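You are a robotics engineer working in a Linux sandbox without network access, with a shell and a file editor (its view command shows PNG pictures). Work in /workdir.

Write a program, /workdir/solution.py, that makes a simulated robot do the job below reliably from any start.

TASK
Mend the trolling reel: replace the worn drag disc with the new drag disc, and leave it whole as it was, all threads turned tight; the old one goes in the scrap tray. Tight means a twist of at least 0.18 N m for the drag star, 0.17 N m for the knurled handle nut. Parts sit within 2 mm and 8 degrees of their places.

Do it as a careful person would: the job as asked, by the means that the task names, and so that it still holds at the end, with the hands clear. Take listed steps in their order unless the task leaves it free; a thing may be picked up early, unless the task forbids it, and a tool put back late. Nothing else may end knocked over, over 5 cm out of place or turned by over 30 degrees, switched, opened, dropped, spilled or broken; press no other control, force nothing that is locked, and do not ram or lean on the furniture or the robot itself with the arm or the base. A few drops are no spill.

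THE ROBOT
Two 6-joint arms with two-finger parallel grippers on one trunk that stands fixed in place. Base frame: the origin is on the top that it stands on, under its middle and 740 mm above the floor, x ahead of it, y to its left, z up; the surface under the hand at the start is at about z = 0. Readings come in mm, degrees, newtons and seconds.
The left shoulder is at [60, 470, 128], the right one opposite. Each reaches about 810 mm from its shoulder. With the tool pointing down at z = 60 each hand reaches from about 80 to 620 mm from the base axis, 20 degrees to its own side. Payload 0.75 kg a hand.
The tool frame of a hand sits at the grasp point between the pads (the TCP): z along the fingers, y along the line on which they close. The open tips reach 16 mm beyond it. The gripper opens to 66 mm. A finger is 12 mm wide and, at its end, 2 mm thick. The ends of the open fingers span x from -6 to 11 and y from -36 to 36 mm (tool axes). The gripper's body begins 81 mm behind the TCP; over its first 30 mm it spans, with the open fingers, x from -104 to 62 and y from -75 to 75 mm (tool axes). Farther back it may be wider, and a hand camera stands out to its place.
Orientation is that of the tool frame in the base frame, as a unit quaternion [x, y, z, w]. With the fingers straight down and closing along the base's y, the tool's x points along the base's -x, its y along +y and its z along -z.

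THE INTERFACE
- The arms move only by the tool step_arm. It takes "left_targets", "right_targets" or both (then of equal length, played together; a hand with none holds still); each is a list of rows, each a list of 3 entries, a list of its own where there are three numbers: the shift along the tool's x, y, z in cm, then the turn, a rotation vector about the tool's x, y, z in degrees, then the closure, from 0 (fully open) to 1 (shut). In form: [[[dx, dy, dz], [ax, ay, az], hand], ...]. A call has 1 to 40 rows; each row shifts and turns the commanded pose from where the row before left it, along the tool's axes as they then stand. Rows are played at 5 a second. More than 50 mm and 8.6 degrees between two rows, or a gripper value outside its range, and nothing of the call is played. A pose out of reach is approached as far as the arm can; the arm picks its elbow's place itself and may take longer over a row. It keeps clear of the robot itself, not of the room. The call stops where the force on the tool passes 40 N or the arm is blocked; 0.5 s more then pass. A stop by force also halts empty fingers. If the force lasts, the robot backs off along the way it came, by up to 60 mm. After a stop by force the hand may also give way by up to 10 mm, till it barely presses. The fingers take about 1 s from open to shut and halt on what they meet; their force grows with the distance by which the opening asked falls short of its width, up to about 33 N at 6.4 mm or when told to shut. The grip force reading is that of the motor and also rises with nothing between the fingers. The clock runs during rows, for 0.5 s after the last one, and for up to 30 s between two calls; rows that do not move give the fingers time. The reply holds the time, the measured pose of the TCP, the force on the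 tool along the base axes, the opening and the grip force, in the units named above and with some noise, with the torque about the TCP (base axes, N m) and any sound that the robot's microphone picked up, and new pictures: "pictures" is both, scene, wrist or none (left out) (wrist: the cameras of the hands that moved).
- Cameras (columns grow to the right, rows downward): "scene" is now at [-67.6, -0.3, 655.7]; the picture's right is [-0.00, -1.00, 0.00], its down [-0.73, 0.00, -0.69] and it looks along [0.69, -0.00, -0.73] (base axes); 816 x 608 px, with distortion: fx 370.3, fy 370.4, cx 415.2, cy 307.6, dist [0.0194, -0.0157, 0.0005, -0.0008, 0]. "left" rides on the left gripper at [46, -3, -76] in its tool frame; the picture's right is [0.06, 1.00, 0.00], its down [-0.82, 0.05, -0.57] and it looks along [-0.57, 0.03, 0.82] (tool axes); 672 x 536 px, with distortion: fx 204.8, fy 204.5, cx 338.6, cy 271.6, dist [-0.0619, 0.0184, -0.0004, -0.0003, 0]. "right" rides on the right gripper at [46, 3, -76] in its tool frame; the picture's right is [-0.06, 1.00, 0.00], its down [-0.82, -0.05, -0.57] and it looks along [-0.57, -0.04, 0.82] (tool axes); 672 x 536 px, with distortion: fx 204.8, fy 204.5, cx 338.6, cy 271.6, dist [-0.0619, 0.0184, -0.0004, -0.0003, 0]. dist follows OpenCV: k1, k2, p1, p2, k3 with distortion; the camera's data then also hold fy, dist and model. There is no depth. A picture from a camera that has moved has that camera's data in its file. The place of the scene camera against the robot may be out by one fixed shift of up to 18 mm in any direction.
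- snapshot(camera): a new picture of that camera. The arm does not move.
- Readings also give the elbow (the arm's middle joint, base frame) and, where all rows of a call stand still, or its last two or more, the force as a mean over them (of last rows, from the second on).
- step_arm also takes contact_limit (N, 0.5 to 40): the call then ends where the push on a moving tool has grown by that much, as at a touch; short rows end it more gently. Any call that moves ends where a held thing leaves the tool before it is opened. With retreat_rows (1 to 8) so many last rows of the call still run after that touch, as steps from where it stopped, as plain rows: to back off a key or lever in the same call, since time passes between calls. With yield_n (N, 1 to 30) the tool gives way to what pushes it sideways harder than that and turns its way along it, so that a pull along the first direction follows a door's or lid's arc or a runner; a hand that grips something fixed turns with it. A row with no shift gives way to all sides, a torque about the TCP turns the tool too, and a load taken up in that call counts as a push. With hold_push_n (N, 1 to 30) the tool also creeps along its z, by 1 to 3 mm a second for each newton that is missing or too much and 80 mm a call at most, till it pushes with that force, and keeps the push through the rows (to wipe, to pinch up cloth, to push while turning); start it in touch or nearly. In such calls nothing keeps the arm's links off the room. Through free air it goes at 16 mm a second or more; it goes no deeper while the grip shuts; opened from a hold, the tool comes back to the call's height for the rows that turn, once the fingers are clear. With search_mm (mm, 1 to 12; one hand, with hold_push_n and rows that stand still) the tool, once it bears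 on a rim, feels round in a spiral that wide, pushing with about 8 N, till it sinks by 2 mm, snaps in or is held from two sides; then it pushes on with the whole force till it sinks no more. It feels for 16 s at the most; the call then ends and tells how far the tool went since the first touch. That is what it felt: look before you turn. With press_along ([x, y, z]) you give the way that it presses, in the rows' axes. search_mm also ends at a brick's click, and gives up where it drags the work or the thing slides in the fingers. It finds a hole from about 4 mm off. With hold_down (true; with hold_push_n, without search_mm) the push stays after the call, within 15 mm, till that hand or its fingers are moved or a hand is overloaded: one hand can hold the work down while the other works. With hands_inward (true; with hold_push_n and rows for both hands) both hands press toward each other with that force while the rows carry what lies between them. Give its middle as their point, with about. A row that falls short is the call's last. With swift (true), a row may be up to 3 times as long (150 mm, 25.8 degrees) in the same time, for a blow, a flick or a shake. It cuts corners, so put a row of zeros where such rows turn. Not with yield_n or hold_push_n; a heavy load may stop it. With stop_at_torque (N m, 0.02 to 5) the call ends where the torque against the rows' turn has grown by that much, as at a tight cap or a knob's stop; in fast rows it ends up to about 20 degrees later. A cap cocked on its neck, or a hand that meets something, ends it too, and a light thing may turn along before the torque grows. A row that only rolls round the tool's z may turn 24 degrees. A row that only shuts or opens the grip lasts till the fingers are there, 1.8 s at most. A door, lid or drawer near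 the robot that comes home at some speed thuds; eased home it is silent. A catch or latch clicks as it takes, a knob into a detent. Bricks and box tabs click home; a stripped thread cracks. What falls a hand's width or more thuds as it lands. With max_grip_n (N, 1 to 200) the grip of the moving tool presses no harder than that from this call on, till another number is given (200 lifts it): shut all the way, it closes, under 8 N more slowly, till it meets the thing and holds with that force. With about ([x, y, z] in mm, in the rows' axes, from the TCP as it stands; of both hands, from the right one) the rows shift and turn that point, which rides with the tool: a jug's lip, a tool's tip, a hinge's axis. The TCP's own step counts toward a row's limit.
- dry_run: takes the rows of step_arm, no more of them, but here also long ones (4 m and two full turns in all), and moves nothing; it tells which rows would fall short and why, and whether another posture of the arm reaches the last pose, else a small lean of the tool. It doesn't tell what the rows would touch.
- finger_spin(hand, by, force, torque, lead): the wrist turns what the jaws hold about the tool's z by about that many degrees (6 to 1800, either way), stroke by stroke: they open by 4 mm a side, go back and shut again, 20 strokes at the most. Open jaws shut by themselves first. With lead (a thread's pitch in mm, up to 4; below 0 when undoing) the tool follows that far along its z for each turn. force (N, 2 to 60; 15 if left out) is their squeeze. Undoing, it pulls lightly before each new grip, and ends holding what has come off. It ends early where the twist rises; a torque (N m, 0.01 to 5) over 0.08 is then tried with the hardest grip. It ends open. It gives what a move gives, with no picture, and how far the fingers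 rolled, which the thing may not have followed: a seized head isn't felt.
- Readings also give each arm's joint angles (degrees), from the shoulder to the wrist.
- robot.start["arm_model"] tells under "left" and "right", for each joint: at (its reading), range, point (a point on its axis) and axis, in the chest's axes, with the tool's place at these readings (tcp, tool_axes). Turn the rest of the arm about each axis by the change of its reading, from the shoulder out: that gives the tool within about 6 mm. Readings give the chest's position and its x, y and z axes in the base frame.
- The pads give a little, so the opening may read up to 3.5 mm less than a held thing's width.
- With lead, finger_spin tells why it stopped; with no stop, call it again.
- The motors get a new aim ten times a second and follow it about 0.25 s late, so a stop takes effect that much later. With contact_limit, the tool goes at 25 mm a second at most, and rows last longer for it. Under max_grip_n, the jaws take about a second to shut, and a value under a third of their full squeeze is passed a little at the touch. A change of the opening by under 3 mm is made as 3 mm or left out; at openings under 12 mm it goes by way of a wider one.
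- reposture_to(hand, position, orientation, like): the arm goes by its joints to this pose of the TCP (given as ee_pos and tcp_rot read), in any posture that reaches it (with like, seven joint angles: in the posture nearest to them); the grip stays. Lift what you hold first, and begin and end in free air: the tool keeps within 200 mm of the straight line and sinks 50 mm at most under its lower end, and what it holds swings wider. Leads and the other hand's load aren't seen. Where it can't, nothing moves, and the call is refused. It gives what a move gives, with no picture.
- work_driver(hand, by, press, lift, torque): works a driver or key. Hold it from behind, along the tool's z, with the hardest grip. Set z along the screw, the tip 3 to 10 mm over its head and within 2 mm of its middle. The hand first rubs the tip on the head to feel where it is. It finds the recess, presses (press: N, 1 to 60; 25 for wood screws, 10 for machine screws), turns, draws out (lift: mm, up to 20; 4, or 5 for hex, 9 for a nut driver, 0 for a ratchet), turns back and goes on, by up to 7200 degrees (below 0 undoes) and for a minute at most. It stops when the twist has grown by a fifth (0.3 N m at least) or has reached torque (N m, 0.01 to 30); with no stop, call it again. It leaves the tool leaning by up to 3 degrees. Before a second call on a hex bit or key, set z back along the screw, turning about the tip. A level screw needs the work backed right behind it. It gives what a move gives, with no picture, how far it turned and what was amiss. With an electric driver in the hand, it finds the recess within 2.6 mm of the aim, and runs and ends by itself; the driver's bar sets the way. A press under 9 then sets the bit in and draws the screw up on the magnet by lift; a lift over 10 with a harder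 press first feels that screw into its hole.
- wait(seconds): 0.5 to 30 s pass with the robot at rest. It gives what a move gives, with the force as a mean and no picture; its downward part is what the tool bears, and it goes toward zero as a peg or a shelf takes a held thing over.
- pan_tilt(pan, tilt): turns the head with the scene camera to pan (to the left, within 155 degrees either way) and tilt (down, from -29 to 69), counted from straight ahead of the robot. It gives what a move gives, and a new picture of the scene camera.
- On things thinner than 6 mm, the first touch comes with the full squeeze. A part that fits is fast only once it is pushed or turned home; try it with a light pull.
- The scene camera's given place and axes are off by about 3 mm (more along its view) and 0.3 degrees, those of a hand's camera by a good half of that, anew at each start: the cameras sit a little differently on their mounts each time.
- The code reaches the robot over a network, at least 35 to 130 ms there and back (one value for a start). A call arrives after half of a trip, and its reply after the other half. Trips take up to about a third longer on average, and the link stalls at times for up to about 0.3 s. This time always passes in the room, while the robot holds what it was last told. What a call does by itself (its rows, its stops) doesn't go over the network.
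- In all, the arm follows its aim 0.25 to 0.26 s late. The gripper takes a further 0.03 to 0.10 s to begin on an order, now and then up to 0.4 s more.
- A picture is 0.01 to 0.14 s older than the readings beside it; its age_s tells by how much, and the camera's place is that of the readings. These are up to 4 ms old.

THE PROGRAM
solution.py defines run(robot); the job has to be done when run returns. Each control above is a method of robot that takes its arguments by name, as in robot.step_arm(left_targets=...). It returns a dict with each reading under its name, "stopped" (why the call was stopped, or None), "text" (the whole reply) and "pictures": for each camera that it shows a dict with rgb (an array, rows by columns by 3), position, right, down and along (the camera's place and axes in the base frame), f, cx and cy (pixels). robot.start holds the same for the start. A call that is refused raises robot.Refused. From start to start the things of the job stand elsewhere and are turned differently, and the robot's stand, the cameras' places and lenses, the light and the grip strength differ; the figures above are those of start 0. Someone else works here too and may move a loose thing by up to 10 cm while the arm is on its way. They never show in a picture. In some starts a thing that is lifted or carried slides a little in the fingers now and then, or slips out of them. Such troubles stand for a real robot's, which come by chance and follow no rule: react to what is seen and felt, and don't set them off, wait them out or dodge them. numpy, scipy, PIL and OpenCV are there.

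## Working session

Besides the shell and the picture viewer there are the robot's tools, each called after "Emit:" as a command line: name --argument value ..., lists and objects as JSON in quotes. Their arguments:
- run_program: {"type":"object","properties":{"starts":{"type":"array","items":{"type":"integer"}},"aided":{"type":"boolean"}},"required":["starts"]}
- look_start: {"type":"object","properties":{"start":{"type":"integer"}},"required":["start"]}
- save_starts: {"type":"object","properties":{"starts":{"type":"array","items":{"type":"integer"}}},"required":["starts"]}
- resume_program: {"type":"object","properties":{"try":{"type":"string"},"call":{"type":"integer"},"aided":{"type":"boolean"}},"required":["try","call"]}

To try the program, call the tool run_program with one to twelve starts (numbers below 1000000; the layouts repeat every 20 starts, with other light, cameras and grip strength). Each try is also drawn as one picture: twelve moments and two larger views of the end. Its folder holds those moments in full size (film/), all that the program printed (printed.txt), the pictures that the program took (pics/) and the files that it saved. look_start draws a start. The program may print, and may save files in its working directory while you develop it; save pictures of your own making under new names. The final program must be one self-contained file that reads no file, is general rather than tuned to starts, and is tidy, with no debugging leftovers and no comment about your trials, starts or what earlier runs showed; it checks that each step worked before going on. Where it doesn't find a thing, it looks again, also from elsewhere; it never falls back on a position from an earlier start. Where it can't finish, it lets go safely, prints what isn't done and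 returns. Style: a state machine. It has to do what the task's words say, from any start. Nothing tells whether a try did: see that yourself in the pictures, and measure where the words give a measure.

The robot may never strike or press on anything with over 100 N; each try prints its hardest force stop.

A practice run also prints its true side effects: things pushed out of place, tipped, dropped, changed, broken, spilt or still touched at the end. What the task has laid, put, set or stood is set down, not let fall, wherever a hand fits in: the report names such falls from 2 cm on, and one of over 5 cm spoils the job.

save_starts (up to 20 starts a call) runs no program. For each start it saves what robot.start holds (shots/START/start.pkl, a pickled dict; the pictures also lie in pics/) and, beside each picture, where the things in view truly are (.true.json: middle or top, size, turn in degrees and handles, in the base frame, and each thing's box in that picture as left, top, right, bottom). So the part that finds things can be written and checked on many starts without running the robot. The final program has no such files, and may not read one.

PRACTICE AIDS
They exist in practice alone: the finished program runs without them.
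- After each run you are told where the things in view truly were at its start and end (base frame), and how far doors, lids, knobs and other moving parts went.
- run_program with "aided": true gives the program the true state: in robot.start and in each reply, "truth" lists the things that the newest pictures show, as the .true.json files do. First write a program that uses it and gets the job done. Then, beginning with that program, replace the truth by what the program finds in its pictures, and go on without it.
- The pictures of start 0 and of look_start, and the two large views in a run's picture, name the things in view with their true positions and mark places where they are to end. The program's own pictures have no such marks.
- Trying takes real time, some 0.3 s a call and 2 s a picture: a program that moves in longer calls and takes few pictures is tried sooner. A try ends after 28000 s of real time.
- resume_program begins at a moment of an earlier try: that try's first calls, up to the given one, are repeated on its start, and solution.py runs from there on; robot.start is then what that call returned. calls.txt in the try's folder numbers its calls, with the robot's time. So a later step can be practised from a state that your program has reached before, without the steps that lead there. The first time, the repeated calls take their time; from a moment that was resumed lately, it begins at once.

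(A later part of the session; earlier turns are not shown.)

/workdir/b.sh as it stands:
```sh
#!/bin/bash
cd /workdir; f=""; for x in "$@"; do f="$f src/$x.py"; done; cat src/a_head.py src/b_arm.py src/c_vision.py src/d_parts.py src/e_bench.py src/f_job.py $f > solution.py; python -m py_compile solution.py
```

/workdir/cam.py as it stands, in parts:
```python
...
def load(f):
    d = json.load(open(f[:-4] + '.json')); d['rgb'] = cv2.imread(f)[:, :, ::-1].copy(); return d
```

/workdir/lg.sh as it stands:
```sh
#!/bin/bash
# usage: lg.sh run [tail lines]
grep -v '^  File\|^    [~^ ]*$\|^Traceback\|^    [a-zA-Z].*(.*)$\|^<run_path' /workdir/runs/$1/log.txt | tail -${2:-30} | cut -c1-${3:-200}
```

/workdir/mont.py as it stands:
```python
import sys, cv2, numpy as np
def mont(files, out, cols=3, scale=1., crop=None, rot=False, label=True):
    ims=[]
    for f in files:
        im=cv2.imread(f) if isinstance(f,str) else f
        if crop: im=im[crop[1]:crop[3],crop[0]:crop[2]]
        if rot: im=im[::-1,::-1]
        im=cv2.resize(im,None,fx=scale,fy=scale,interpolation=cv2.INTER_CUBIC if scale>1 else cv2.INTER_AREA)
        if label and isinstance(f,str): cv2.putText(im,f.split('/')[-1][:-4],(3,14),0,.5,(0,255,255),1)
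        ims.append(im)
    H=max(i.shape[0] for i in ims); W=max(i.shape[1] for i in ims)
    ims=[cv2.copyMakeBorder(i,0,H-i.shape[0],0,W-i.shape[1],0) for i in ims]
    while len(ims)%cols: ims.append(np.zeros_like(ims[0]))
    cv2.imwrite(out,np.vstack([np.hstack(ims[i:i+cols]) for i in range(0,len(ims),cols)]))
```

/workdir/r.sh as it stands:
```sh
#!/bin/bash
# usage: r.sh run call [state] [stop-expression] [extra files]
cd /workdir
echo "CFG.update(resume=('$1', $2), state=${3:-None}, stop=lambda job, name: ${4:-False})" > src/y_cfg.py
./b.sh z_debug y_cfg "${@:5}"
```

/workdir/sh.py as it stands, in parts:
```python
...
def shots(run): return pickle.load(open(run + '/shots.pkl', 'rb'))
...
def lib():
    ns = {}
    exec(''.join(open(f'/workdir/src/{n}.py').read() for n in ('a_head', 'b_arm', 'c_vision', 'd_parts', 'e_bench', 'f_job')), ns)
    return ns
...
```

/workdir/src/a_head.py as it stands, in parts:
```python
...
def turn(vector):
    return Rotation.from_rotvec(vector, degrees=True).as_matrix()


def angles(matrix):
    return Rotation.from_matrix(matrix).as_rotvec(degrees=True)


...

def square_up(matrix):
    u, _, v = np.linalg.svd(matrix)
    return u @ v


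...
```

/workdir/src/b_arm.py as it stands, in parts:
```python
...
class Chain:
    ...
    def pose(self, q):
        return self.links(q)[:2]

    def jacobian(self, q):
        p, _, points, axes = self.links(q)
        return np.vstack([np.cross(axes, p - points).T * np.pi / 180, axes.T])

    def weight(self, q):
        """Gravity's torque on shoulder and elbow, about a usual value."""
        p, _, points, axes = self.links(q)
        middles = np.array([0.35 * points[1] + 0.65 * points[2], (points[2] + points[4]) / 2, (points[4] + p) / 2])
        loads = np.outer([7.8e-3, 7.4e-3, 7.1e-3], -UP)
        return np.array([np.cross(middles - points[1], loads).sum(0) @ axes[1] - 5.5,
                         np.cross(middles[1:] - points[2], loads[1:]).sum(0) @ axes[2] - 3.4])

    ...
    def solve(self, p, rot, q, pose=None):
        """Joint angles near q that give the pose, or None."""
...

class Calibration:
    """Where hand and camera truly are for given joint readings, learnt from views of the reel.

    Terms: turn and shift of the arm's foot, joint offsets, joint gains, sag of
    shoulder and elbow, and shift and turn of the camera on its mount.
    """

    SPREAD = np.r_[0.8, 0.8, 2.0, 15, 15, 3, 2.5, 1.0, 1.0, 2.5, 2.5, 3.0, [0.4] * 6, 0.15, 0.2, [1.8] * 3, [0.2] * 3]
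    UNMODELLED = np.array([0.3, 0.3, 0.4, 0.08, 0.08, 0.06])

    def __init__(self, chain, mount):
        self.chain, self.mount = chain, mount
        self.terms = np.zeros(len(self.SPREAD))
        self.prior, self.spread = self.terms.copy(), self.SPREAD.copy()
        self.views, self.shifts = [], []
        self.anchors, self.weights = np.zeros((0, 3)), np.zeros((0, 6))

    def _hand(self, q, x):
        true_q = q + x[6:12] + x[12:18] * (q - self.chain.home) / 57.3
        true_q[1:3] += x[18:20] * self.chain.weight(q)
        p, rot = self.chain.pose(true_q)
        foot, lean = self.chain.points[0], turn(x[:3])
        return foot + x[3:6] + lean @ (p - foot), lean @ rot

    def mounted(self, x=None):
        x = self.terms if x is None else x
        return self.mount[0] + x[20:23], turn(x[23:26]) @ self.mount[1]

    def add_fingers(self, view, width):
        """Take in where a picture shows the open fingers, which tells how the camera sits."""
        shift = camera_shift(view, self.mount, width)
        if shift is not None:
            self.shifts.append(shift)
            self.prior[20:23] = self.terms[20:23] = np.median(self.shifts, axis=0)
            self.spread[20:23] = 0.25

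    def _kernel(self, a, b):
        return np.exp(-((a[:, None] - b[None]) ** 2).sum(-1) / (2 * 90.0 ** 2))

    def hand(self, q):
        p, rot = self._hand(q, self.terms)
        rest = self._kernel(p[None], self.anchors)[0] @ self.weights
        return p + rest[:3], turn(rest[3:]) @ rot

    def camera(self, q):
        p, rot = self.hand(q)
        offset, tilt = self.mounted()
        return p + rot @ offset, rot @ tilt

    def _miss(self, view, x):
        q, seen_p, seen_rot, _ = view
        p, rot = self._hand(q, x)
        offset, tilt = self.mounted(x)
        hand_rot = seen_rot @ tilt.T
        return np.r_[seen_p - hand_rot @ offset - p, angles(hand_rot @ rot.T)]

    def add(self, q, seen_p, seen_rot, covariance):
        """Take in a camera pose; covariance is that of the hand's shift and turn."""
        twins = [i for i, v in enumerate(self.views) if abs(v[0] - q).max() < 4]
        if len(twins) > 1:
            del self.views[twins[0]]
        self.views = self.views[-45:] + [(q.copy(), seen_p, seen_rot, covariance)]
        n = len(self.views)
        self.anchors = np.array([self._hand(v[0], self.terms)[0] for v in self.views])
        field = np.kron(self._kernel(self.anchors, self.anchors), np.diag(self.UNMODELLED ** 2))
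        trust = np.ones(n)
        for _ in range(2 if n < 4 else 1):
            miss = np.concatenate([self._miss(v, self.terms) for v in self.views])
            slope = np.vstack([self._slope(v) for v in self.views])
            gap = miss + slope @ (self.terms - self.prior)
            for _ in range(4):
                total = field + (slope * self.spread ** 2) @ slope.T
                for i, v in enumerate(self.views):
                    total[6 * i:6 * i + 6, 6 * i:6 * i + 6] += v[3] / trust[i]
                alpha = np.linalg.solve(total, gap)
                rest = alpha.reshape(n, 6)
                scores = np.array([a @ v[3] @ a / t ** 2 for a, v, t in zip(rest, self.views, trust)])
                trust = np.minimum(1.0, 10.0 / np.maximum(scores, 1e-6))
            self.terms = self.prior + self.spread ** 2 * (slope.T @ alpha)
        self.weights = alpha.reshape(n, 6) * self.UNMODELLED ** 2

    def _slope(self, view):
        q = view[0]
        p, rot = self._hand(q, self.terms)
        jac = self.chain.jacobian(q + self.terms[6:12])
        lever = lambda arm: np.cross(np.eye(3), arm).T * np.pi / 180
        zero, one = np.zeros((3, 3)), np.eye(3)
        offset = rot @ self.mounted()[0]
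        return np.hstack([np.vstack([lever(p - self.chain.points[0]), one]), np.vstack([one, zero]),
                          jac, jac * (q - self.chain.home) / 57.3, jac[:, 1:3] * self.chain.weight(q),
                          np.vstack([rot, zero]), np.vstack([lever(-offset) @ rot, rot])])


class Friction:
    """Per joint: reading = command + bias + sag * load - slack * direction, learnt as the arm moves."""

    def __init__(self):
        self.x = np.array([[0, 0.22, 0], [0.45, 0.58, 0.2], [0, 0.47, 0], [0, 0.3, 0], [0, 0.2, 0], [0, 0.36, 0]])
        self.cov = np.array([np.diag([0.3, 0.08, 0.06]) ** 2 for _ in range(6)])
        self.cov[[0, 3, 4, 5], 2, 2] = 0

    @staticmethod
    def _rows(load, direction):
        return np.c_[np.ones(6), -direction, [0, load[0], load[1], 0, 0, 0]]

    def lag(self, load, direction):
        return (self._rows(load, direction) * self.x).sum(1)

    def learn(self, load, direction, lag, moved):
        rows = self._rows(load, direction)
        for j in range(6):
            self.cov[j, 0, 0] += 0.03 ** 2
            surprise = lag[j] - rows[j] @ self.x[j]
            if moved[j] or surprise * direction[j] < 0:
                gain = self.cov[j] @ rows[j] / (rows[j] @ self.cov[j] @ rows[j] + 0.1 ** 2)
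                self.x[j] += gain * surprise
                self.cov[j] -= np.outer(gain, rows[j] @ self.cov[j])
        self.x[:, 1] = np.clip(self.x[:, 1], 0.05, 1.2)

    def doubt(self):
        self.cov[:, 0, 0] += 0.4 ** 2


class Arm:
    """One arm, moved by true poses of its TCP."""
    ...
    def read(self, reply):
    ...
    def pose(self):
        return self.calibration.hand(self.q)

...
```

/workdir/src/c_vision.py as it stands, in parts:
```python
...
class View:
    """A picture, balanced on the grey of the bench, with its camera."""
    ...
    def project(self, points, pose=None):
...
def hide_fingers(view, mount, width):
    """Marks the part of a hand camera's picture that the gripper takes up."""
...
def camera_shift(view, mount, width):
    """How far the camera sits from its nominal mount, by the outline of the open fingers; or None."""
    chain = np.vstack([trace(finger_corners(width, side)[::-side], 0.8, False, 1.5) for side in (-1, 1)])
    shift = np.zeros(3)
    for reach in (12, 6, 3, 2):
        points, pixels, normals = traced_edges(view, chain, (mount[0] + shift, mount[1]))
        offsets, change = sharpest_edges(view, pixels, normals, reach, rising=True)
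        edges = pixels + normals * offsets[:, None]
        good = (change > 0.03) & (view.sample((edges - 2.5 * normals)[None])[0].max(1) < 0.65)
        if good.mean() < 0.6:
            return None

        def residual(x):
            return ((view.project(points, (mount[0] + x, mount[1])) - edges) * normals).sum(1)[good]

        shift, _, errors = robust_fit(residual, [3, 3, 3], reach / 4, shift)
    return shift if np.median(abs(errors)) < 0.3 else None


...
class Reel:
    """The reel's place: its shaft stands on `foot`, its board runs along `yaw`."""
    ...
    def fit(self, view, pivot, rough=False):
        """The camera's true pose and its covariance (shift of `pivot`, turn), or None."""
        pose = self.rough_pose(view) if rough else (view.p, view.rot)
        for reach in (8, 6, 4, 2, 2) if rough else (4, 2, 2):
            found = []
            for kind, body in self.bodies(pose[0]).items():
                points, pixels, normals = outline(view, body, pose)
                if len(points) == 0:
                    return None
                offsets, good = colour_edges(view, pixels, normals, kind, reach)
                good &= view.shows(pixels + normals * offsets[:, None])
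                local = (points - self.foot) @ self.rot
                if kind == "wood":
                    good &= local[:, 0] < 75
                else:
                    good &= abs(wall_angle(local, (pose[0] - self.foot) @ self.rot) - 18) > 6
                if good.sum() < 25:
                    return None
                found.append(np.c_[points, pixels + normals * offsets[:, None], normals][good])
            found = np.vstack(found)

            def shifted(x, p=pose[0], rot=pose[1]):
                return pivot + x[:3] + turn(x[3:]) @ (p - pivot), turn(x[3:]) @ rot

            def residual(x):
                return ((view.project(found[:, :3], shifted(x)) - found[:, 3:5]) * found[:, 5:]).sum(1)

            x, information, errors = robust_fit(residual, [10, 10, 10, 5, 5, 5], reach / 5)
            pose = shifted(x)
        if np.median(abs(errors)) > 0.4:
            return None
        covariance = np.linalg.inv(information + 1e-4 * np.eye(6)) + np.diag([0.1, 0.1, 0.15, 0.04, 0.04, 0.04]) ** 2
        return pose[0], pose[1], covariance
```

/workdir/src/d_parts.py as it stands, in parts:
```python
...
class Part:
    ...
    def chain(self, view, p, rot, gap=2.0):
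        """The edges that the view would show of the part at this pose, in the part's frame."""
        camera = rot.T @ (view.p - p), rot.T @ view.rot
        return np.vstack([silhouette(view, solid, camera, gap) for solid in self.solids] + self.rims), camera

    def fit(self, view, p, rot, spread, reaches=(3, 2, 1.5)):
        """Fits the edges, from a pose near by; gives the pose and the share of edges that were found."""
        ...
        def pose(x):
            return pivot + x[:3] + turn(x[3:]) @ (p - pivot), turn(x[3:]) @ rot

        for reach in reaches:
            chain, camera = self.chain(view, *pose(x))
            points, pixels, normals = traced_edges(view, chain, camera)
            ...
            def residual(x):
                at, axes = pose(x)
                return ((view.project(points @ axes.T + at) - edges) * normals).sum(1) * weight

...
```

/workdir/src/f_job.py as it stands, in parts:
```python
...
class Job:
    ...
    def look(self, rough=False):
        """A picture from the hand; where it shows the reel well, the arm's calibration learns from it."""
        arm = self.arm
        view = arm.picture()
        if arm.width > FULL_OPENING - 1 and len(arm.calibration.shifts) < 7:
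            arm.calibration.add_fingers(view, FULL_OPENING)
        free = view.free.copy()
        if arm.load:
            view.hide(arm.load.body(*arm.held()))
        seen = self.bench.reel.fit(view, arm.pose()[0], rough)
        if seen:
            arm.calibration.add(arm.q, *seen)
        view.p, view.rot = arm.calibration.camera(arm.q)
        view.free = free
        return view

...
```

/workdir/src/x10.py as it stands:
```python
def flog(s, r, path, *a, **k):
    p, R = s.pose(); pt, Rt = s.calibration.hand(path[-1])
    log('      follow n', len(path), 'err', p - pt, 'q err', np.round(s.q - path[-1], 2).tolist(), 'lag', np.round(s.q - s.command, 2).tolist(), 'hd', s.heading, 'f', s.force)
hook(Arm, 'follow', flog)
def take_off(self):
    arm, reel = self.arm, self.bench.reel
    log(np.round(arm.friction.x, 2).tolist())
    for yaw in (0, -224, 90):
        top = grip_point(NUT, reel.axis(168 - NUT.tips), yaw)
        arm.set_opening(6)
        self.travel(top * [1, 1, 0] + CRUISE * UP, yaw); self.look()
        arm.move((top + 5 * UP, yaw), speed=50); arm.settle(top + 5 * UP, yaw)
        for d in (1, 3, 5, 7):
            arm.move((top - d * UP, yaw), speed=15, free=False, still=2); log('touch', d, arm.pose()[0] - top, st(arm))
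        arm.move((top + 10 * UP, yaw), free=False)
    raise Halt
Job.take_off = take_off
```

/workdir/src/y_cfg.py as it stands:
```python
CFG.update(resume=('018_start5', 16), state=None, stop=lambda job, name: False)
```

Emit:
resume_program --try "018_start5" --call 16 --aided true

```text
start 5: the program ran to its end; ended at 96 s after 37 calls; force stops 0; side effects: none; picture: runs/019_start5/film.png
truly, at the start (base frame, mm): new drag disc middle [327.0, -55.0, 19.0], turned -87.0 degrees; drag spring stack middle [250.0, 100.0, 118.0], turned -90.0 degrees; crank handle middle [250.0, 100.0, 160.0], turned -90.0 degrees; gear cover middle [250.0, 100.0, 99.0], turned -90.0 degrees; drag star middle [250.0, 100.0, 138.0], turned -90.0 degrees; knurled handle nut middle [250.0, 100.0, 160.0], turned -90.0 degrees; scrap tray top [248.0, -180.0, 4.0], turned -109.0 degrees; leaflet middle [514.0, 129.0, 133.0], turned -81.0 degrees; white stand middle [327.0, -55.0, 8.0], turned -87.0 degrees; scrap tray middle [248.0, -180.0, 11.0], turned -109.0 degrees
truly, at the end (base frame, mm): new drag disc middle [327.0, -55.0, 19.0], turned -87.0 degrees; drag spring stack middle [250.0, 100.0, 118.0], turned -90.0 degrees; crank handle middle [250.0, 100.0, 160.0], turned -90.0 degrees; gear cover middle [250.0, 100.0, 99.0], turned -90.0 degrees; drag star middle [250.0, 100.0, 138.0], turned -90.0 degrees; knurled handle nut middle [250.0, 100.0, 160.0], turned -90.0 degrees; scrap tray top [248.0, -180.0, 4.0], turned -109.0 degrees; white stand middle [327.0, -55.0, 8.0], turned -87.0 degrees; leaflet middle [514.0, 129.0, 133.0], turned -81.0 degrees; scrap tray middle [248.0, -180.0, 11.0], turned -109.0 degrees
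```

```bash
cd /workdir; ./lg.sh 019_start5 70 250
```

```text
== take_off handle nut [left] call 16 t 0
[[0.1, 0.27, 0.0], [0.25, 0.53, 0.13], [0.32, 0.61, 0.01], [-0.37, 0.08, 0.0], [-0.12, 0.27, 0.0], [-0.03, 0.19, 0.0]]
      follow n 9 err [-0.1  1.1  6. ] q err [-0.14, -0.31, -0.7, 0.2, 0.9, 0.16] lag [0.23, -0.58, 0.23, -0.25, 0.51, -0.06] hd [-1.  1. -1.  1.  1.  1.] f [-4.4  8.  -3.5]
    reel #0 at [  2.9   1.1 211. ] innov [-0.8 -1.2  0. ] [ 0.2 -0.3 -0. ] sd 0.9
      follow n 3 err [ 0.6 -1.   0.7] q err [-0.09, 0.12, -0.29, 0.17, 0.02, -0.14] lag [-0.02, -0.27, -0.68, -0.08, 0.3, 0.04] hd [-0.  1.  1. -1. -1. -1.] f [ 0.1 -0.3  3.9]
      follow n 1 err [-0.2 -0.1  0.6] q err [0.03, 0.0, -0.13, 0.01, 0.14, 0.06] lag [-0.15, 0.21, -0.6, -0.18, 0.11, -0.13] hd [ 1.  0.  1. -1.  1.  1.] f [ 2.6 -2.8  0.9]
      follow n 3 err [ 0.  -0.5  4.5] q err [-0.01, -0.22, -0.54, 0.07, 0.43, 0.02] lag [0.06, -0.02, -1.05, -0.12, 0.74, 0.01] hd [ 0.  0.  1. -1. -1.  0.] f [ 3.2 -6.3  9.2]
touch 1 [ 0.  -0.5  3.5] p [246.4  92.5 187.5] lean [ 0.1 -0.3] yaw 0.0 w 6.9 f [ 3.2 -6.3  9.2] tw 0.01
      follow n 3 err [ 0.2 -0.3  6.4] q err [-0.07, -0.49, -0.55, 0.13, 0.4, -0.02] lag [-0.0, -0.84, -1.06, -0.06, 0.71, -0.04] hd [ 0.  1.  1. -1. -1.  0.] f [-0.6  0.5 14. ]
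touch 3 [ 0.2 -0.3  3.4] p [246.6  92.7 187.4] lean [ 0.2 -0.6] yaw 0.1 w 6.9 f [-0.6  0.5 14. ] tw -0.04
      follow n 3 err [ 0.2 -0.4  8.3] q err [-0.06, -0.51, -0.87, 0.12, 0.76, 0.05] lag [-0.25, -0.86, -1.39, -0.07, 1.07, 0.03] hd [ 1.  1.  1. -1. -1.  0.] f [ 0.4  0.3 16.9]
touch 5 [ 0.2 -0.4  3.3] p [246.6  92.6 187.3] lean [ 0.2 -0.6] yaw 0.1 w 6.9 f [ 0.4  0.3 16.9] tw 0.11
      follow n 4 err [ 0.1 -0.4 10.5] q err [-0.07, -1.03, -0.55, 0.16, 0.26, 0.05] lag [0.0, -1.38, -1.06, -0.02, 0.57, 0.03] hd [ 0.  1.  1. -1. -1.  0.] f [ 0.8 -1.5 18.2]
touch 7 [ 0.1 -0.4  3.5] p [246.5  92.6 187.5] lean [ 0.5 -1.3] yaw 0.1 w 7.4 f [ 0.8 -1.5 18.2] tw 0.03
      follow n 1 err [-0.3  0.2 -0.2] q err [-0.0, -0.13, 0.23, 0.04, -0.22, -0.05] lag [-0.19, -0.48, 0.81, -0.14, -0.2, 0.1] hd [ 1.  1. -1. -1.  1. -1.] f [-4.7  9.8 -4.1]
      follow n 27 err [-0.8 -1.5 -0.2] q err [0.16, 0.1, -0.1, 0.05, -0.14, 0.3] lag [-0.03, 0.84, 0.48, -0.21, -0.12, 0.44] hd [ 1. -1. -1. -0.  1. -1.] f [ 0.2  0.2 -4.5]
    reel #1 at [ -2.9   0.6 204.8] innov [2.4 0.6 0.3] [-0.1  1.1  0.3] sd 2.0
      follow n 2 err [ 1.4  0.4 -0.9] q err [-0.24, 0.14, -0.02, 0.08, 0.0, 0.01] lag [0.13, -0.2, -0.55, -0.1, 0.29, 0.25] hd [-1.  1.  1. -1. -1. -1.] f [ 0.5 -0.8  3.3]
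      follow n 1 err [0.  0.7 1.6] q err [-0.05, -0.06, -0.23, 0.01, 0.42, 0.03] lag [-0.23, 0.76, 0.32, -0.15, 0.4, 0.28] hd [ 1. -1. -1. -1.  1. -1.] f [ 0.1 -0.3 -5.4]
      follow n 1 err [-0.3  0.8 -1.8] q err [0.07, -0.12, 0.5, -0.16, -0.36, 0.18] lag [-0.13, -0.42, -0.07, -0.31, 0.0, 0.25] hd [ 1.  1.  1. -1. -1. -0.] f [ 3.6 -4.7  3.9]
      follow n 1 err [-1.   0.5 -0. ] q err [0.11, -0.13, 0.19, -0.03, 0.0, 0.25] lag [0.39, 0.64, 0.75, -0.39, 0.14, 0.51] hd [-1. -1. -1.  1. -0. -1.] f [-0.3 -1.5 -4.4]
      follow n 1 err [-0.3 -0.8  1.3] q err [0.0, -0.17, 0.0, 0.18, -0.22, 0.09] lag [0.32, -0.54, 0.62, -0.19, 0.03, 0.42] hd [-1.  1. -1.  1. -1. -1.] f [-3.9  6.6 -1.7]
      follow n 3 err [ 0.  -0.2  4.2] q err [-0.03, -0.45, -0.18, 0.08, 0.02, -0.19] lag [0.06, -0.87, -0.57, -0.09, 0.2, 0.17] hd [-0.  1.  1. -1. -1. -1.] f [ 1.9 -5.1 12.8]
touch 1 [ 0.  -0.2  3.2] p [241.3  94.9 187.2] lean [ 0.2 -0.6] yaw -224.2 w 6.9 f [ 1.9 -5.1 12.8] tw -0.01
      follow n 3 err [ 0.1 -0.1  6.3] q err [-0.03, -0.57, -0.4, 0.05, 0.27, -0.19] lag [0.05, -0.99, -0.79, -0.12, 0.45, -0.22] hd [-0.  1.  1. -1. -1.  1.] f [ 0.2 -1.7 15.6]
touch 3 [ 0.1 -0.1  3.3] p [241.3  95.  187.3] lean [ 0.3 -0.6] yaw -224.2 w 6.9 f [ 0.2 -1.7 15.6] tw -0.02
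      follow n 3 err [ 0.1 -0.1  8.3] q err [-0.04, -0.79, -0.49, 0.06, 0.33, 0.14] lag [0.04, -1.2, -0.88, -0.18, 0.5, 0.1] hd [-0.  1.  1. -0. -1.  1.] f [-0.2  0.  17.6]
touch 5 [ 0.1 -0.1  3.3] p [241.4  95.  187.3] lean [ 0.4 -0.9] yaw -223.8 w 6.9 f [-0.2  0.  17.6] tw 0.05
      follow n 4 err [ 0.1  0.  10.2] q err [-0.05, -1.07, -0.46, 0.07, 0.27, 0.03] lag [0.04, -1.49, -0.85, -0.17, 0.44, 0.39] hd [-0.  1.  1. -0. -1. -1.] f [-3.3  4.8 16. ]
touch 7 [0.1 0.  3.2] p [241.3  95.1 187.2] lean [ 0.5 -1.2] yaw -223.9 w 6.9 f [-3.3  4.8 16. ] tw -0.16
      follow n 1 err [ 0.6 -1.6 -2.2] q err [0.01, 0.28, 0.04, 0.03, -0.46, -0.34] lag [-0.14, -0.14, 0.66, -0.14, -0.48, 0.02] hd [ 1.  1. -1. -1.  1. -1.] f [-5.4  9.5 -4. ]
      follow n 37 err [-1.7 -3.7  3.6] q err [0.39, 0.39, -1.22, 0.09, 0.69, 0.13] lag [0.48, 0.53, -0.59, -0.09, 0.67, 0.1] hd [ 0.  0. -1. -1.  1.  1.] f [-1.4  2.5 -2.1]
    reel #2 at [ -1.7  -0.7 208.6] innov [ 1.5 -1.5  0.2] [0.4 0.2 0.2] sd 1.1
      follow n 3 err [-2.6 -1.3 -0.7] q err [0.34, 0.24, -0.19, 0.11, 0.27, 0.01] lag [0.66, 0.94, -0.84, -0.03, 0.6, 0.39] hd [-1. -1.  1. -1. -1. -1.] f [ 5.3 -9.5  2.4]
      follow n 1 err [-1.7 -1.1 -1.1] q err [0.35, 0.11, 0.06, -0.15, -0.1, 0.1] lag [0.78, 0.89, -0.65, -0.26, 0.31, 0.3] hd [-1. -1.  1. -1. -1. -0.] f [  4.4 -10.6   1.7]
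      follow n 1 err [-1.2 -0.3 -0.5] q err [0.02, 0.12, -0.06, 0.29, 0.17, -0.25] lag [0.56, 0.93, -0.29, -0.02, 0.42, 0.14] hd [-1. -1.  0.  1.  1. -1.] f [ 0.1  0.3 -2.4]
      follow n 1 err [-0.7  0.2 -0.5] q err [0.07, 0.06, 0.01, 0.0, 0.13, 0.03] lag [0.62, 0.9, -0.7, -0.09, 0.55, -0.02] hd [-1. -1.  1. -1. -1.  1.] f [ 2.3 -6.9 -0.3]
      follow n 1 err [-0.5 -0.2  0.1] q err [0.02, 0.09, -0.14, 0.1, 0.18, 0.02] lag [0.58, 0.95, -0.37, 0.01, 0.64, 0.16] hd [-1. -1.  0. -1. -1.  0.] f [-1.4  1.8 -4.8]
      follow n 3 err [ 0.5 -1.2  4.2] q err [-0.0, -0.08, -0.68, 0.03, 0.39, 0.1] lag [0.31, 0.22, -1.39, -0.04, 0.9, 0.24] hd [-0. -0.  1. -1. -1.  0.] f [ 2.5 -5.5  9.7]
touch 1 [ 0.5 -1.2  3.2] p [243.9  94.8 187.2] lean [ 0.1 -0.3] yaw 90.1 w 6.7 f [ 2.5 -5.5  9.7] tw -0.02
      follow n 3 err [ 0.6 -1.2  6. ] q err [-0.0, -0.15, -0.93, 0.02, 0.67, -0.03] lag [0.3, -0.43, -1.64, -0.11, 1.18, 0.29] hd [-0.  1.  1. -0. -1. -1.] f [-0.6  1.1 13. ]
touch 3 [ 0.6 -1.2  3. ] p [244.   94.8 187. ] lean [ 0.2 -0.4] yaw 90.0 w 6.7 f [-0.6  1.1 13. ] tw -0.13
      follow n 3 err [ 0.6 -1.2  8. ] q err [0.0, -0.3, -1.12, -0.0, 0.84, -0.02] lag [0.31, -0.57, -1.83, -0.13, 1.35, 0.12] hd [-0.  1.  1. -0. -1. -0.] f [ 0.6 -0.8 15.9]
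touch 5 [ 0.6 -1.2  3. ] p [244.   94.8 187. ] lean [ 0.3 -0.5] yaw 90.0 w 6.7 f [ 0.6 -0.8 15.9] tw 0.06
      follow n 4 err [ 0.5 -1.   9.9] q err [-0.03, -0.73, -0.88, 0.04, 0.53, 0.01] lag [0.28, -1.0, -1.59, -0.08, 1.03, 0.14] hd [-0.  1.  1. -0. -1. -0.] f [ 0.6 -0.5 18. ]
touch 7 [ 0.5 -1.   2.9] p [243.9  95.  186.9] lean [ 0.5 -1. ] yaw 90.0 w 6.7 f [ 0.6 -0.5 18. ] tw 0.09
      follow n 1 err [ 0.8 -1.9  0.4] q err [0.01, 0.42, -0.66, 0.03, 0.29, -0.04] lag [0.32, 0.15, -0.42, -0.04, 0.67, 0.1] hd [-0.  1. -1. -1.  1. -0.] f [-4.1  9.4 -3.6]
END call 53 t 95.5
```

```bash
cd /workdir; sed -i 's/for yaw in (0, -224, 90):/for yaw, w in ((0, 6), (0, 14)):/; s/arm.set_opening(6)/arm.set_opening(w)/; s/^hook(Arm, .follow.*$//; s/for d in (1, 3, 5, 7)/for d in (1, 3)/' src/x10.py; sed -i 's/    log(np.round(arm.friction.x, 2).tolist())/    log(arm.calibration.shifts, np.round(arm.calibration.terms, 1).tolist())/' src/x10.py; ./r.sh 018_start0 16 None False x10
```

```text
(no output)
```

Emit:
resume_program --try "018_start0" --call 16 --aided true

```text
start 0: the program ran to its end; ended at 51 s after 21 calls; force stops 0; side effects: none; picture: runs/020_start0/film.png
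truly, at the start (base frame, mm): new drag disc middle [262.0, 64.0, 19.0], turned -88.0 degrees; drag spring stack middle [300.0, 200.0, 118.0], turned -90.0 degrees; crank handle middle [300.0, 200.0, 160.0], turned -90.0 degrees; gear cover middle [300.0, 200.0, 99.0], turned -90.0 degrees; drag star middle [300.0, 200.0, 138.0], turned -90.0 degrees; knurled handle nut middle [300.0, 200.0, 160.0], turned -90.0 degrees; scrap tray top [372.0, -72.0, 4.0], turned -106.0 degrees; white stand middle [262.0, 64.0, 8.0], turned -88.0 degrees; leaflet middle [613.0, 183.0, 133.0], turned -98.0 degrees
truly, at the end (base frame, mm): new drag disc middle [262.0, 64.0, 19.0], turned -88.0 degrees; drag spring stack middle [300.0, 200.0, 118.0], turned -90.0 degrees; crank handle middle [300.0, 200.0, 160.0], turned -90.0 degrees; gear cover middle [300.0, 200.0, 99.0], turned -90.0 degrees; drag star middle [300.0, 200.0, 138.0], turned -90.0 degrees; knurled handle nut middle [300.0, 200.0, 160.0], turned -90.0 degrees; scrap tray top [372.0, -72.0, 4.0], turned -106.0 degrees; white stand middle [262.0, 64.0, 8.0], turned -88.0 degrees; leaflet middle [613.0, 183.0, 133.0], turned -98.0 degrees; scrap tray middle [372.0, -72.0, 11.0], turned -106.0 degrees
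```

```bash
cd /workdir; ./lg.sh 020_start0 70 650; ./r.sh 018_start3 16 None False x10
```

```text
== take_off handle nut [left] call 16 t 0
[array([-0.5, -0.5,  1. ]), array([-0.5, -0.5,  1. ]), array([-0.5, -0.5,  1. ]), array([-0.5, -0.5,  1. ]), array([-0.5, -0.5,  0.8]), array([-0.5, -0.5,  1. ]), array([-0.5, -0.5,  1. ])] [0.7, 0.3, 0.1, -10.1, 17.6, 1.1, 0.0, 0.1, -1.2, -0.4, -0.6, -2.5, 0.2, 0.1, 0.6, -0.1, 0.1, 0.0, 0.1, 0.0, -0.3, -0.5, 1.0, -0.1, 0.1, 0.0]
    reel #0 at [  2.    0.8 205.3] innov [-1.  -0.3  0.3] [ 0.  -0.3  0. ] sd 0.9
touch 1 [ 0.7 -0.4  1.3] p [300.1 215.6 185.3] lean [ 0.  -0.2] yaw 0.1 w 5.6 f [ 4.  -3.6 11.2] tw 0.05
touch 3 [ 0.6 -0.4  1.3] p [300.  215.6 185.3] lean [ 0.2 -0.4] yaw 0.1 w 5.6 f [ 3.6 -3.7 12.8] tw 0.07
    reel #1 at [  1.7   1.2 204.5] innov [-1.   0.1  0.1] [-0.  -0.3  0. ] sd 0.9
touch 1 [ 0.7 -0.6  1.6] p [300.1 215.4 185.6] lean [ 0.2 -0.1] yaw 0.0 w 14.9 f [ 3.4 -3.9 11.9] tw -0.08
touch 3 [ 0.7 -0.6  1.6] p [300.1 215.4 185.6] lean [ 0.3 -0.3] yaw 0.1 w 14.9 f [ 2.8 -3.3 13.1] tw -0.13
END call 37 t 51.2
```

Emit:
resume_program --try "018_start3" --call 16 --aided true

```text
start 3: the program ran to its end; ended at 50 s after 20 calls; force stops 0; side effects: none; picture: runs/021_start3/film.png
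truly, at the start (base frame, mm): new drag disc middle [231.0, 86.0, 19.0], turned -90.0 degrees; drag spring stack middle [300.0, 200.0, 118.0], turned -90.0 degrees; crank handle middle [300.0, 200.0, 160.0], turned -90.0 degrees; gear cover middle [300.0, 200.0, 99.0], turned -90.0 degrees; drag star middle [300.0, 200.0, 138.0], turned -90.0 degrees; knurled handle nut middle [300.0, 200.0, 160.0], turned -90.0 degrees; scrap tray top [318.0, -80.0, 4.0], turned -115.0 degrees; leaflet middle [561.0, 134.0, 133.0], turned -99.0 degrees; white stand middle [231.0, 86.0, 8.0], turned -90.0 degrees
truly, at the end (base frame, mm): new drag disc middle [231.0, 86.0, 19.0], turned -90.0 degrees; drag spring stack middle [300.0, 200.0, 118.0], turned -90.0 degrees; crank handle middle [300.0, 200.0, 160.0], turned -90.0 degrees; gear cover middle [300.0, 200.0, 99.0], turned -90.0 degrees; drag star middle [300.0, 200.0, 138.0], turned -90.0 degrees; knurled handle nut middle [300.0, 200.0, 160.0], turned -90.0 degrees; scrap tray top [318.0, -80.0, 4.0], turned -115.0 degrees; white stand middle [231.0, 86.0, 8.0], turned -90.0 degrees; leaflet middle [561.0, 134.0, 133.0], turned -99.0 degrees; scrap tray middle [318.0, -80.0, 11.0], turned -115.0 degrees
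```

```bash
cd /workdir; ./lg.sh 021_start3 70 650; ./r.sh 018_start5 16 None False x10
```

```text
== take_off handle nut [left] call 16 t 0
[array([ 1.5,  1.2, -1. ]), array([ 1.5,  1.2, -1.2]), array([ 1.6,  1.2, -1.2]), array([ 1.5,  1.2, -1.1]), array([ 1.7,  1.3, -1.6]), array([ 1.5,  1.2, -1. ]), array([ 1.5,  1.2, -1.1])] [0.6, -0.3, 0.2, -5.0, -5.4, 0.1, 0.0, 0.1, -1.2, 0.3, -2.2, 0.6, 0.1, 0.1, 0.9, -0.0, 0.1, 0.1, 0.1, 0.0, 1.9, 1.2, -1.1, -0.0, 0.1, 0.0]
    reel #0 at [  2.9  -0.2 207.4] innov [-1.2 -0.4 -0.4] [ 0.1 -0.5  0. ] sd 1.0
touch 1 [0.4 0.4 3.9] p [308.8 191.4 187.9] lean [ 0.5 -0.3] yaw 0.0 w 6.9 f [ 2.7 -1.4 12.8] tw 0.11
touch 3 [0.2 0.2 3.9] p [308.6 191.2 187.9] lean [ 0.6 -0.4] yaw -0.0 w 7.0 f [ 1.2  0.1 15.2] tw 0.03
    reel #1 at [  3.2  -1.2 205. ] innov [-0.9 -0.1 -0.1] [ 0.1 -0.3  0. ] sd 1.0
touch 1 [0.2 0.2 3.9] p [308.6 191.2 187.9] lean [ 0.5 -0.4] yaw 0.1 w 14.0 f [ 0.9 -0.6 11.2] tw 0.16
touch 3 [0.2 0.1 3.8] p [308.6 191.1 187.8] lean [ 0.5 -0.5] yaw 0.1 w 14.3 f [ 1.5 -1.  15.1] tw 0.06
END call 36 t 49.6
```

Emit:
resume_program --try "018_start5" --call 16 --aided true

```text
start 5: the program ran to its end; ended at 52 s after 19 calls; force stops 0; side effects: none; picture: runs/022_start5/film.png
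truly, at the start (base frame, mm): new drag disc middle [327.0, -55.0, 19.0], turned -87.0 degrees; drag spring stack middle [250.0, 100.0, 118.0], turned -90.0 degrees; crank handle middle [250.0, 100.0, 160.0], turned -90.0 degrees; gear cover middle [250.0, 100.0, 99.0], turned -90.0 degrees; drag star middle [250.0, 100.0, 138.0], turned -90.0 degrees; knurled handle nut middle [250.0, 100.0, 160.0], turned -90.0 degrees; scrap tray top [248.0, -180.0, 4.0], turned -109.0 degrees; leaflet middle [514.0, 129.0, 133.0], turned -81.0 degrees; white stand middle [327.0, -55.0, 8.0], turned -87.0 degrees; scrap tray middle [248.0, -180.0, 11.0], turned -109.0 degrees
truly, at the end (base frame, mm): new drag disc middle [327.0, -55.0, 19.0], turned -87.0 degrees; drag spring stack middle [250.0, 100.0, 118.0], turned -90.0 degrees; crank handle middle [250.0, 100.0, 160.0], turned -90.0 degrees; gear cover middle [250.0, 100.0, 99.0], turned -90.0 degrees; drag star middle [250.0, 100.0, 138.0], turned -90.0 degrees; knurled handle nut middle [250.0, 100.0, 160.0], turned -90.0 degrees; scrap tray top [248.0, -180.0, 4.0], turned -109.0 degrees; white stand middle [327.0, -55.0, 8.0], turned -87.0 degrees; leaflet middle [514.0, 129.0, 133.0], turned -81.0 degrees; scrap tray middle [248.0, -180.0, 11.0], turned -109.0 degrees
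```

```bash
cd /workdir; ./lg.sh 022_start5 70 650
```

```text
== take_off handle nut [left] call 16 t 0
[array([ 0.5,  1.9, -2. ]), array([ 0.4,  1.9, -2.2]), array([ 0.4,  1.9, -2.1]), array([ 0.5,  2. , -2.5]), array([ 0.4,  2. , -2.2])] [0.7, 0.2, 0.3, -2.9, -1.4, 4.2, -0.4, -0.4, -0.9, 1.3, 1.9, 2.5, 0.3, 0.1, 0.5, 0.0, -0.3, 0.0, 0.1, -0.0, 0.9, 1.9, -2.2, -0.2, 0.3, -0.0]
    reel #0 at [  3.7   1.7 211. ] innov [-0.7 -1.3 -0.1] [ 0.2 -0.2  0.1] sd 1.0
touch 1 [ 0.  -0.8  3.3] p [246.4  92.2 187.3] lean [-0.1 -0.1] yaw 0.2 w 6.9 f [ 2.9 -3.8  7. ] tw -0.01
touch 3 [-0.1 -0.7  3.4] p [246.3  92.3 187.4] lean [ 0.2 -0.6] yaw 0.1 w 6.9 f [ 2.1 -4.5 11.4] tw -0.13
    reel #1 at [  2.6  -0.6 203.7] innov [-0.1 -0.9 -0.3] [ 0.1 -0.2  0.1] sd 0.9
touch 1 [0.1 0.3 3.4] p [246.5  93.3 187.4] lean [ 0.1 -0.4] yaw 0.2 w 14.0 f [ 5.  -7.7  6.2] tw 0.10
touch 3 [0.  0.2 3.4] p [246.4  93.2 187.4] lean [ 0.3 -0.4] yaw 0.1 w 14.5 f [ 0.1  0.4 13.3] tw -0.06
END call 35 t 52.1
```

```bash
cd /workdir; cat > ed.py <<'E'
def sub(f, *pairs):
    f = '/workdir/src/' + f + '.py'
    s=open(f).read()
    for a,b in pairs:
        assert a in s, a
        s=s.replace(a,b)
    open(f,'w').write(s)
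def between(f, start, end, new):
    f = '/workdir/src/' + f + '.py'
    s=open(f).read()
    i=s.index(start); j=s.index(end, i + 1) if end else len(s)
    open(f,'w').write(s[:i]+new+s[j:])
E
cp -r src src_v1; python - <<'E'
from ed import *
between('b_arm', 'class Calibration:', 'class Friction:', '''class Calibration:
    """Where hand and camera truly are for given joint readings, learnt from views of the reel and from touch.

    Terms: turn and shift of the arm's foot, joint offsets, joint gains, sag of shoulder and elbow,
    shift and turn of the camera on its mount, and how far red and wood spread in its pictures.
    """

    SPREAD = np.r_[0.8, 0.8, 2.0, 15, 15, 3, 2.5, 1.0, 1.0, 2.5, 2.5, 3.0, [0.4] * 6, 0.15, 0.2,
                   [1.8] * 3, [0.2] * 3, 0.4, 0.4]
    UNMODELLED = np.array([0.3, 0.3, 0.4, 0.08, 0.08, 0.06])

    def __init__(self, chain, mount):
        self.chain, self.mount = chain, mount
        self.terms = np.zeros(len(self.SPREAD))
        self.prior, self.spread = self.terms.copy(), self.SPREAD.copy()
        self.views, self.touches, self.shifts = [], [], []
        self.anchors, self.weights = np.zeros((0, 3)), np.zeros((0, 6))

    def _hand(self, q):
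        x = self.terms
        true_q = q + x[6:12] + x[12:18] * (q - self.chain.home) / 57.3
        true_q[1:3] += x[18:20] * self.chain.weight(q)
        p, rot = self.chain.pose(true_q)
        foot, lean = self.chain.points[0], turn(x[:3])
        return foot + x[3:6] + lean @ (p - foot), lean @ rot

    def _kernel(self, a, b):
        return np.exp(-((a[:, None] - b[None]) ** 2).sum(-1) / (2 * 90.0 ** 2))

    def hand(self, q):
        p, rot = self._hand(q)
        rest = self._kernel(p[None], self.anchors)[0] @ self.weights
        return p + rest[:3], turn(rest[3:]) @ rot

    def mounted(self):
        return self.mount[0] + self.terms[20:23], turn(self.terms[23:26]) @ self.mount[1]

    def camera(self, q):
        p, rot = self.hand(q)
        offset, tilt = self.mounted()
        return p + rot @ offset, rot @ tilt

    def add_fingers(self, view, width):
        """Take in where a picture shows the open fingers, which tells how the camera sits."""
        shift = camera_shift(view, self.mount, width)
        if shift is not None:
            self.shifts.append(shift)
            self.prior[20:23] = self.terms[20:23] = np.median(self.shifts, axis=0)
            self.spread[20:23] = 0.25, 0.25, 0.6

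    def add_view(self, q, camera_p, camera_rot, covariance, spill):
        """Take in a camera pose; covariance is that of the hand's shift and turn, spill their change with the colours'."""
        rot = camera_rot @ self.mount[1].T
        offset = rot @ self.mount[0]
        optics = np.hstack([np.vstack([rot, np.zeros((3, 3))]), np.vstack([lever(-offset) @ rot, rot]), -spill])
        twins = [i for i, view in enumerate(self.views) if abs(view[0] - q).max() < 4]
        if len(twins) > 1:
            del self.views[twins[0]]
        self.views = self.views[-45:] + [(q.copy(), camera_p - offset, rot, covariance, optics)]
        self._update()

    def add_touch(self, q, height):
        """Take in the TCP's true height."""
        p, rot = self.hand(q)
        self.touches.append((q.copy(), np.r_[p[:2], height], rot, np.diag([50, 50, 0.15, 20, 20, 20]) ** 2, np.zeros((6, 8))))
        self._update()

    def _update(self):
        sights = self.touches + self.views
        n = len(sights)
        self.anchors = np.array([self._hand(sight[0])[0] for sight in sights])
        field = np.kron(self._kernel(self.anchors, self.anchors), np.diag(self.UNMODELLED ** 2))
        trust = np.ones(n)
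        for _ in range(2 if n < 4 else 1):
            misses, slopes = zip(*(self._linearise(*sight) for sight in sights))
            slope = np.vstack(slopes)
            gap = np.concatenate(misses) + slope @ (self.terms - self.prior)
            for _ in range(4):
                total = field + (slope * self.spread ** 2) @ slope.T
                for i, sight in enumerate(sights):
                    total[6 * i:6 * i + 6, 6 * i:6 * i + 6] += sight[3] / trust[i]
                alpha = np.linalg.solve(total, gap)
                scores = np.array([a @ sight[3] @ a / t ** 2 for a, sight, t in zip(alpha.reshape(n, 6), sights, trust)])
                trust = np.minimum(1.0, 10.0 / np.maximum(scores, 1e-6))
            self.terms = self.prior + self.spread ** 2 * (slope.T @ alpha)
        self.weights = alpha.reshape(n, 6) * self.UNMODELLED ** 2

    def _linearise(self, q, seen_p, seen_rot, _, optics):
        p, rot = self._hand(q)
        jac = self.chain.jacobian(q + self.terms[6:12])
        miss = np.r_[seen_p - p, angles(seen_rot @ rot.T)] - optics @ self.terms[20:]
        return miss, np.hstack([np.vstack([lever(p - self.chain.points[0]), np.eye(3)]), np.eye(6, 3),
                                jac, jac * (q - self.chain.home) / 57.3, jac[:, 1:3] * self.chain.weight(q), optics])


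''')
sub('a_head', ('def square_up', '''def lever(arm):
    """How the end of a lever shifts for each degree that it is turned about x, y and z."""
    return np.cross(np.eye(3), arm).T * np.pi / 180


def square_up'''))
sub('c_vision', ('''        """The camera's true pose and its covariance (shift of `pivot`, turn), or None."""''',
 '''        """The camera's true pose, its covariance (shift of `pivot`, turn) and how it depends on colour spill; or None."""'''),
 ("found.append(np.c_[points, pixels + normals * offsets[:, None], normals][good])", "edges = pixels + normals * offsets[:, None]\n                found.append(np.c_[points, edges, normals, np.full(len(good), len(found))][good])"),
 ("return pivot + x[:3] + turn(x[3:]) @ (p - pivot), turn(x[3:]) @ rot\n\n            def residual(x):\n                return ((view.project(found[:, :3], shifted(x)) - found[:, 3:5]) * found[:, 5:]).sum(1)",
  "return pivot + x[:3] + turn(x[3:6]) @ (p - pivot), turn(x[3:6]) @ rot\n\n            def residual(x):\n                spill = x[6 + found[:, 7].astype(int)]\n                return ((view.project(found[:, :3], shifted(x)) - found[:, 3:5]) * found[:, 5:7]).sum(1) + spill"),
 ("[10, 10, 10, 5, 5, 5], reach / 5)", "[10, 10, 10, 5, 5, 5, 1e-4, 1e-4], reach / 5)"),
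 ("""        covariance = np.linalg.inv(information + 1e-4 * np.eye(6)) + np.diag([0.1, 0.1, 0.15, 0.04, 0.04, 0.04]) ** 2
        return pose[0], pose[1], covariance""", """        covariance = np.linalg.inv(information[:6, :6] + 1e-4 * np.eye(6))
        return *pose, covariance + np.diag([0.1, 0.1, 0.15, 0.04, 0.04, 0.04]) ** 2, -covariance @ information[:6, 6:]"""))
sub('f_job', ("arm.calibration.add(arm.q", "arm.calibration.add_view(arm.q"))
E
cat > an13.py <<'E'
from sh import *
L=lib(); globals().update(L)
np.set_printoptions(precision=2, suppress=True, linewidth=200)
class R: pass
for s, touch, true in ((0,'020',1.4),(3,'021',3.9),(5,'022',3.3),(1,None,None),(4,None,None)):
  for spread in (1e-3, .4):
    r=R(); r.start=pickle.load(open(f'shots/{s}/start.pkl','rb'))
    arm=Arm(r,'left'); cal=arm.calibration; cal.spread[26:]=spread
    S=shots(f'runs/018_start{s}')
    reel=Reel(*S[0]['reel'])
    ref=S[7]
    out=[]
    for i,d in enumerate(S):
        if d['load']: continue
        v=View(d); hide_fingers(v,d['mount'],d['width'])
        if d['width']>65 and len(cal.shifts)<7: cal.add_fingers(v,66.)
        seen=reel.fit(v,d['hand'][0])
        if seen:
            cal.add_view(d['q'],*seen)
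            if i>=6: out.append((cal.hand(ref['q'])[0]-ref['hand'][0])[2])
    print(s,'want',true and -true,np.array(out),'bias',cal.terms[26:],'mount',cal.terms[20:23]-cal.prior[20:23], 'spill z',seen and seen[3][2])
E
python an13.py
```

```text
0 want -1.4 [-0.23 -0.09 -0.17 -0.19 -0.2  -0.22] bias [-0. -0.] mount [ 0.53 -0.04 -0.05] spill z None
0 want -1.4 [-1.3  -1.04 -1.19 -1.27 -1.29 -1.34] bias [-0.29 -0.31] mount [ 0.43 -0.04 -0.05] spill z None
3 want -3.9 [-0.09 -0.15 -0.11 -0.23 -0.17 -0.23] bias [-0. -0.] mount [ 0.83  0.01 -0.02] spill z [1.65 0.52]
3 want -3.9 [-2.26 -2.19 -2.23 -2.35 -2.34 -2.4 ] bias [-0.64 -0.36] mount [ 0.55  0.   -0.06] spill z [1.65 0.52]
5 want -3.3 [-0.09 -0.11 -0.26] bias [-0.  0.] mount [ 0.54 -0.13 -0.13] spill z [ 3.36 -1.1 ]
5 want -3.3 [-1.22 -1.34 -1.48] bias [-0.38 -0.14] mount [ 0.31 -0.15 -0.17] spill z [ 3.36 -1.1 ]
1 want None [-0.04 -0.12] bias [-0. -0.] mount [ 0.15 -0.04 -0.15] spill z None
1 want None [-1.34 -1.29] bias [-0.25 -0.39] mount [ 0.11 -0.01 -0.12] spill z None
4 want None [-0.06 -0.03 -0.11 -0.16 -0.23 -0.16 -0.15] bias [-0. -0.] mount [ 0.38 -0.08 -0.03] spill z [1.7  0.52]
4 want None [-0.82 -0.8  -0.82 -0.96 -1.06 -1.03 -0.98] bias [-0.23 -0.19] mount [ 0.27 -0.07 -0.04] spill z [1.7  0.52]
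```

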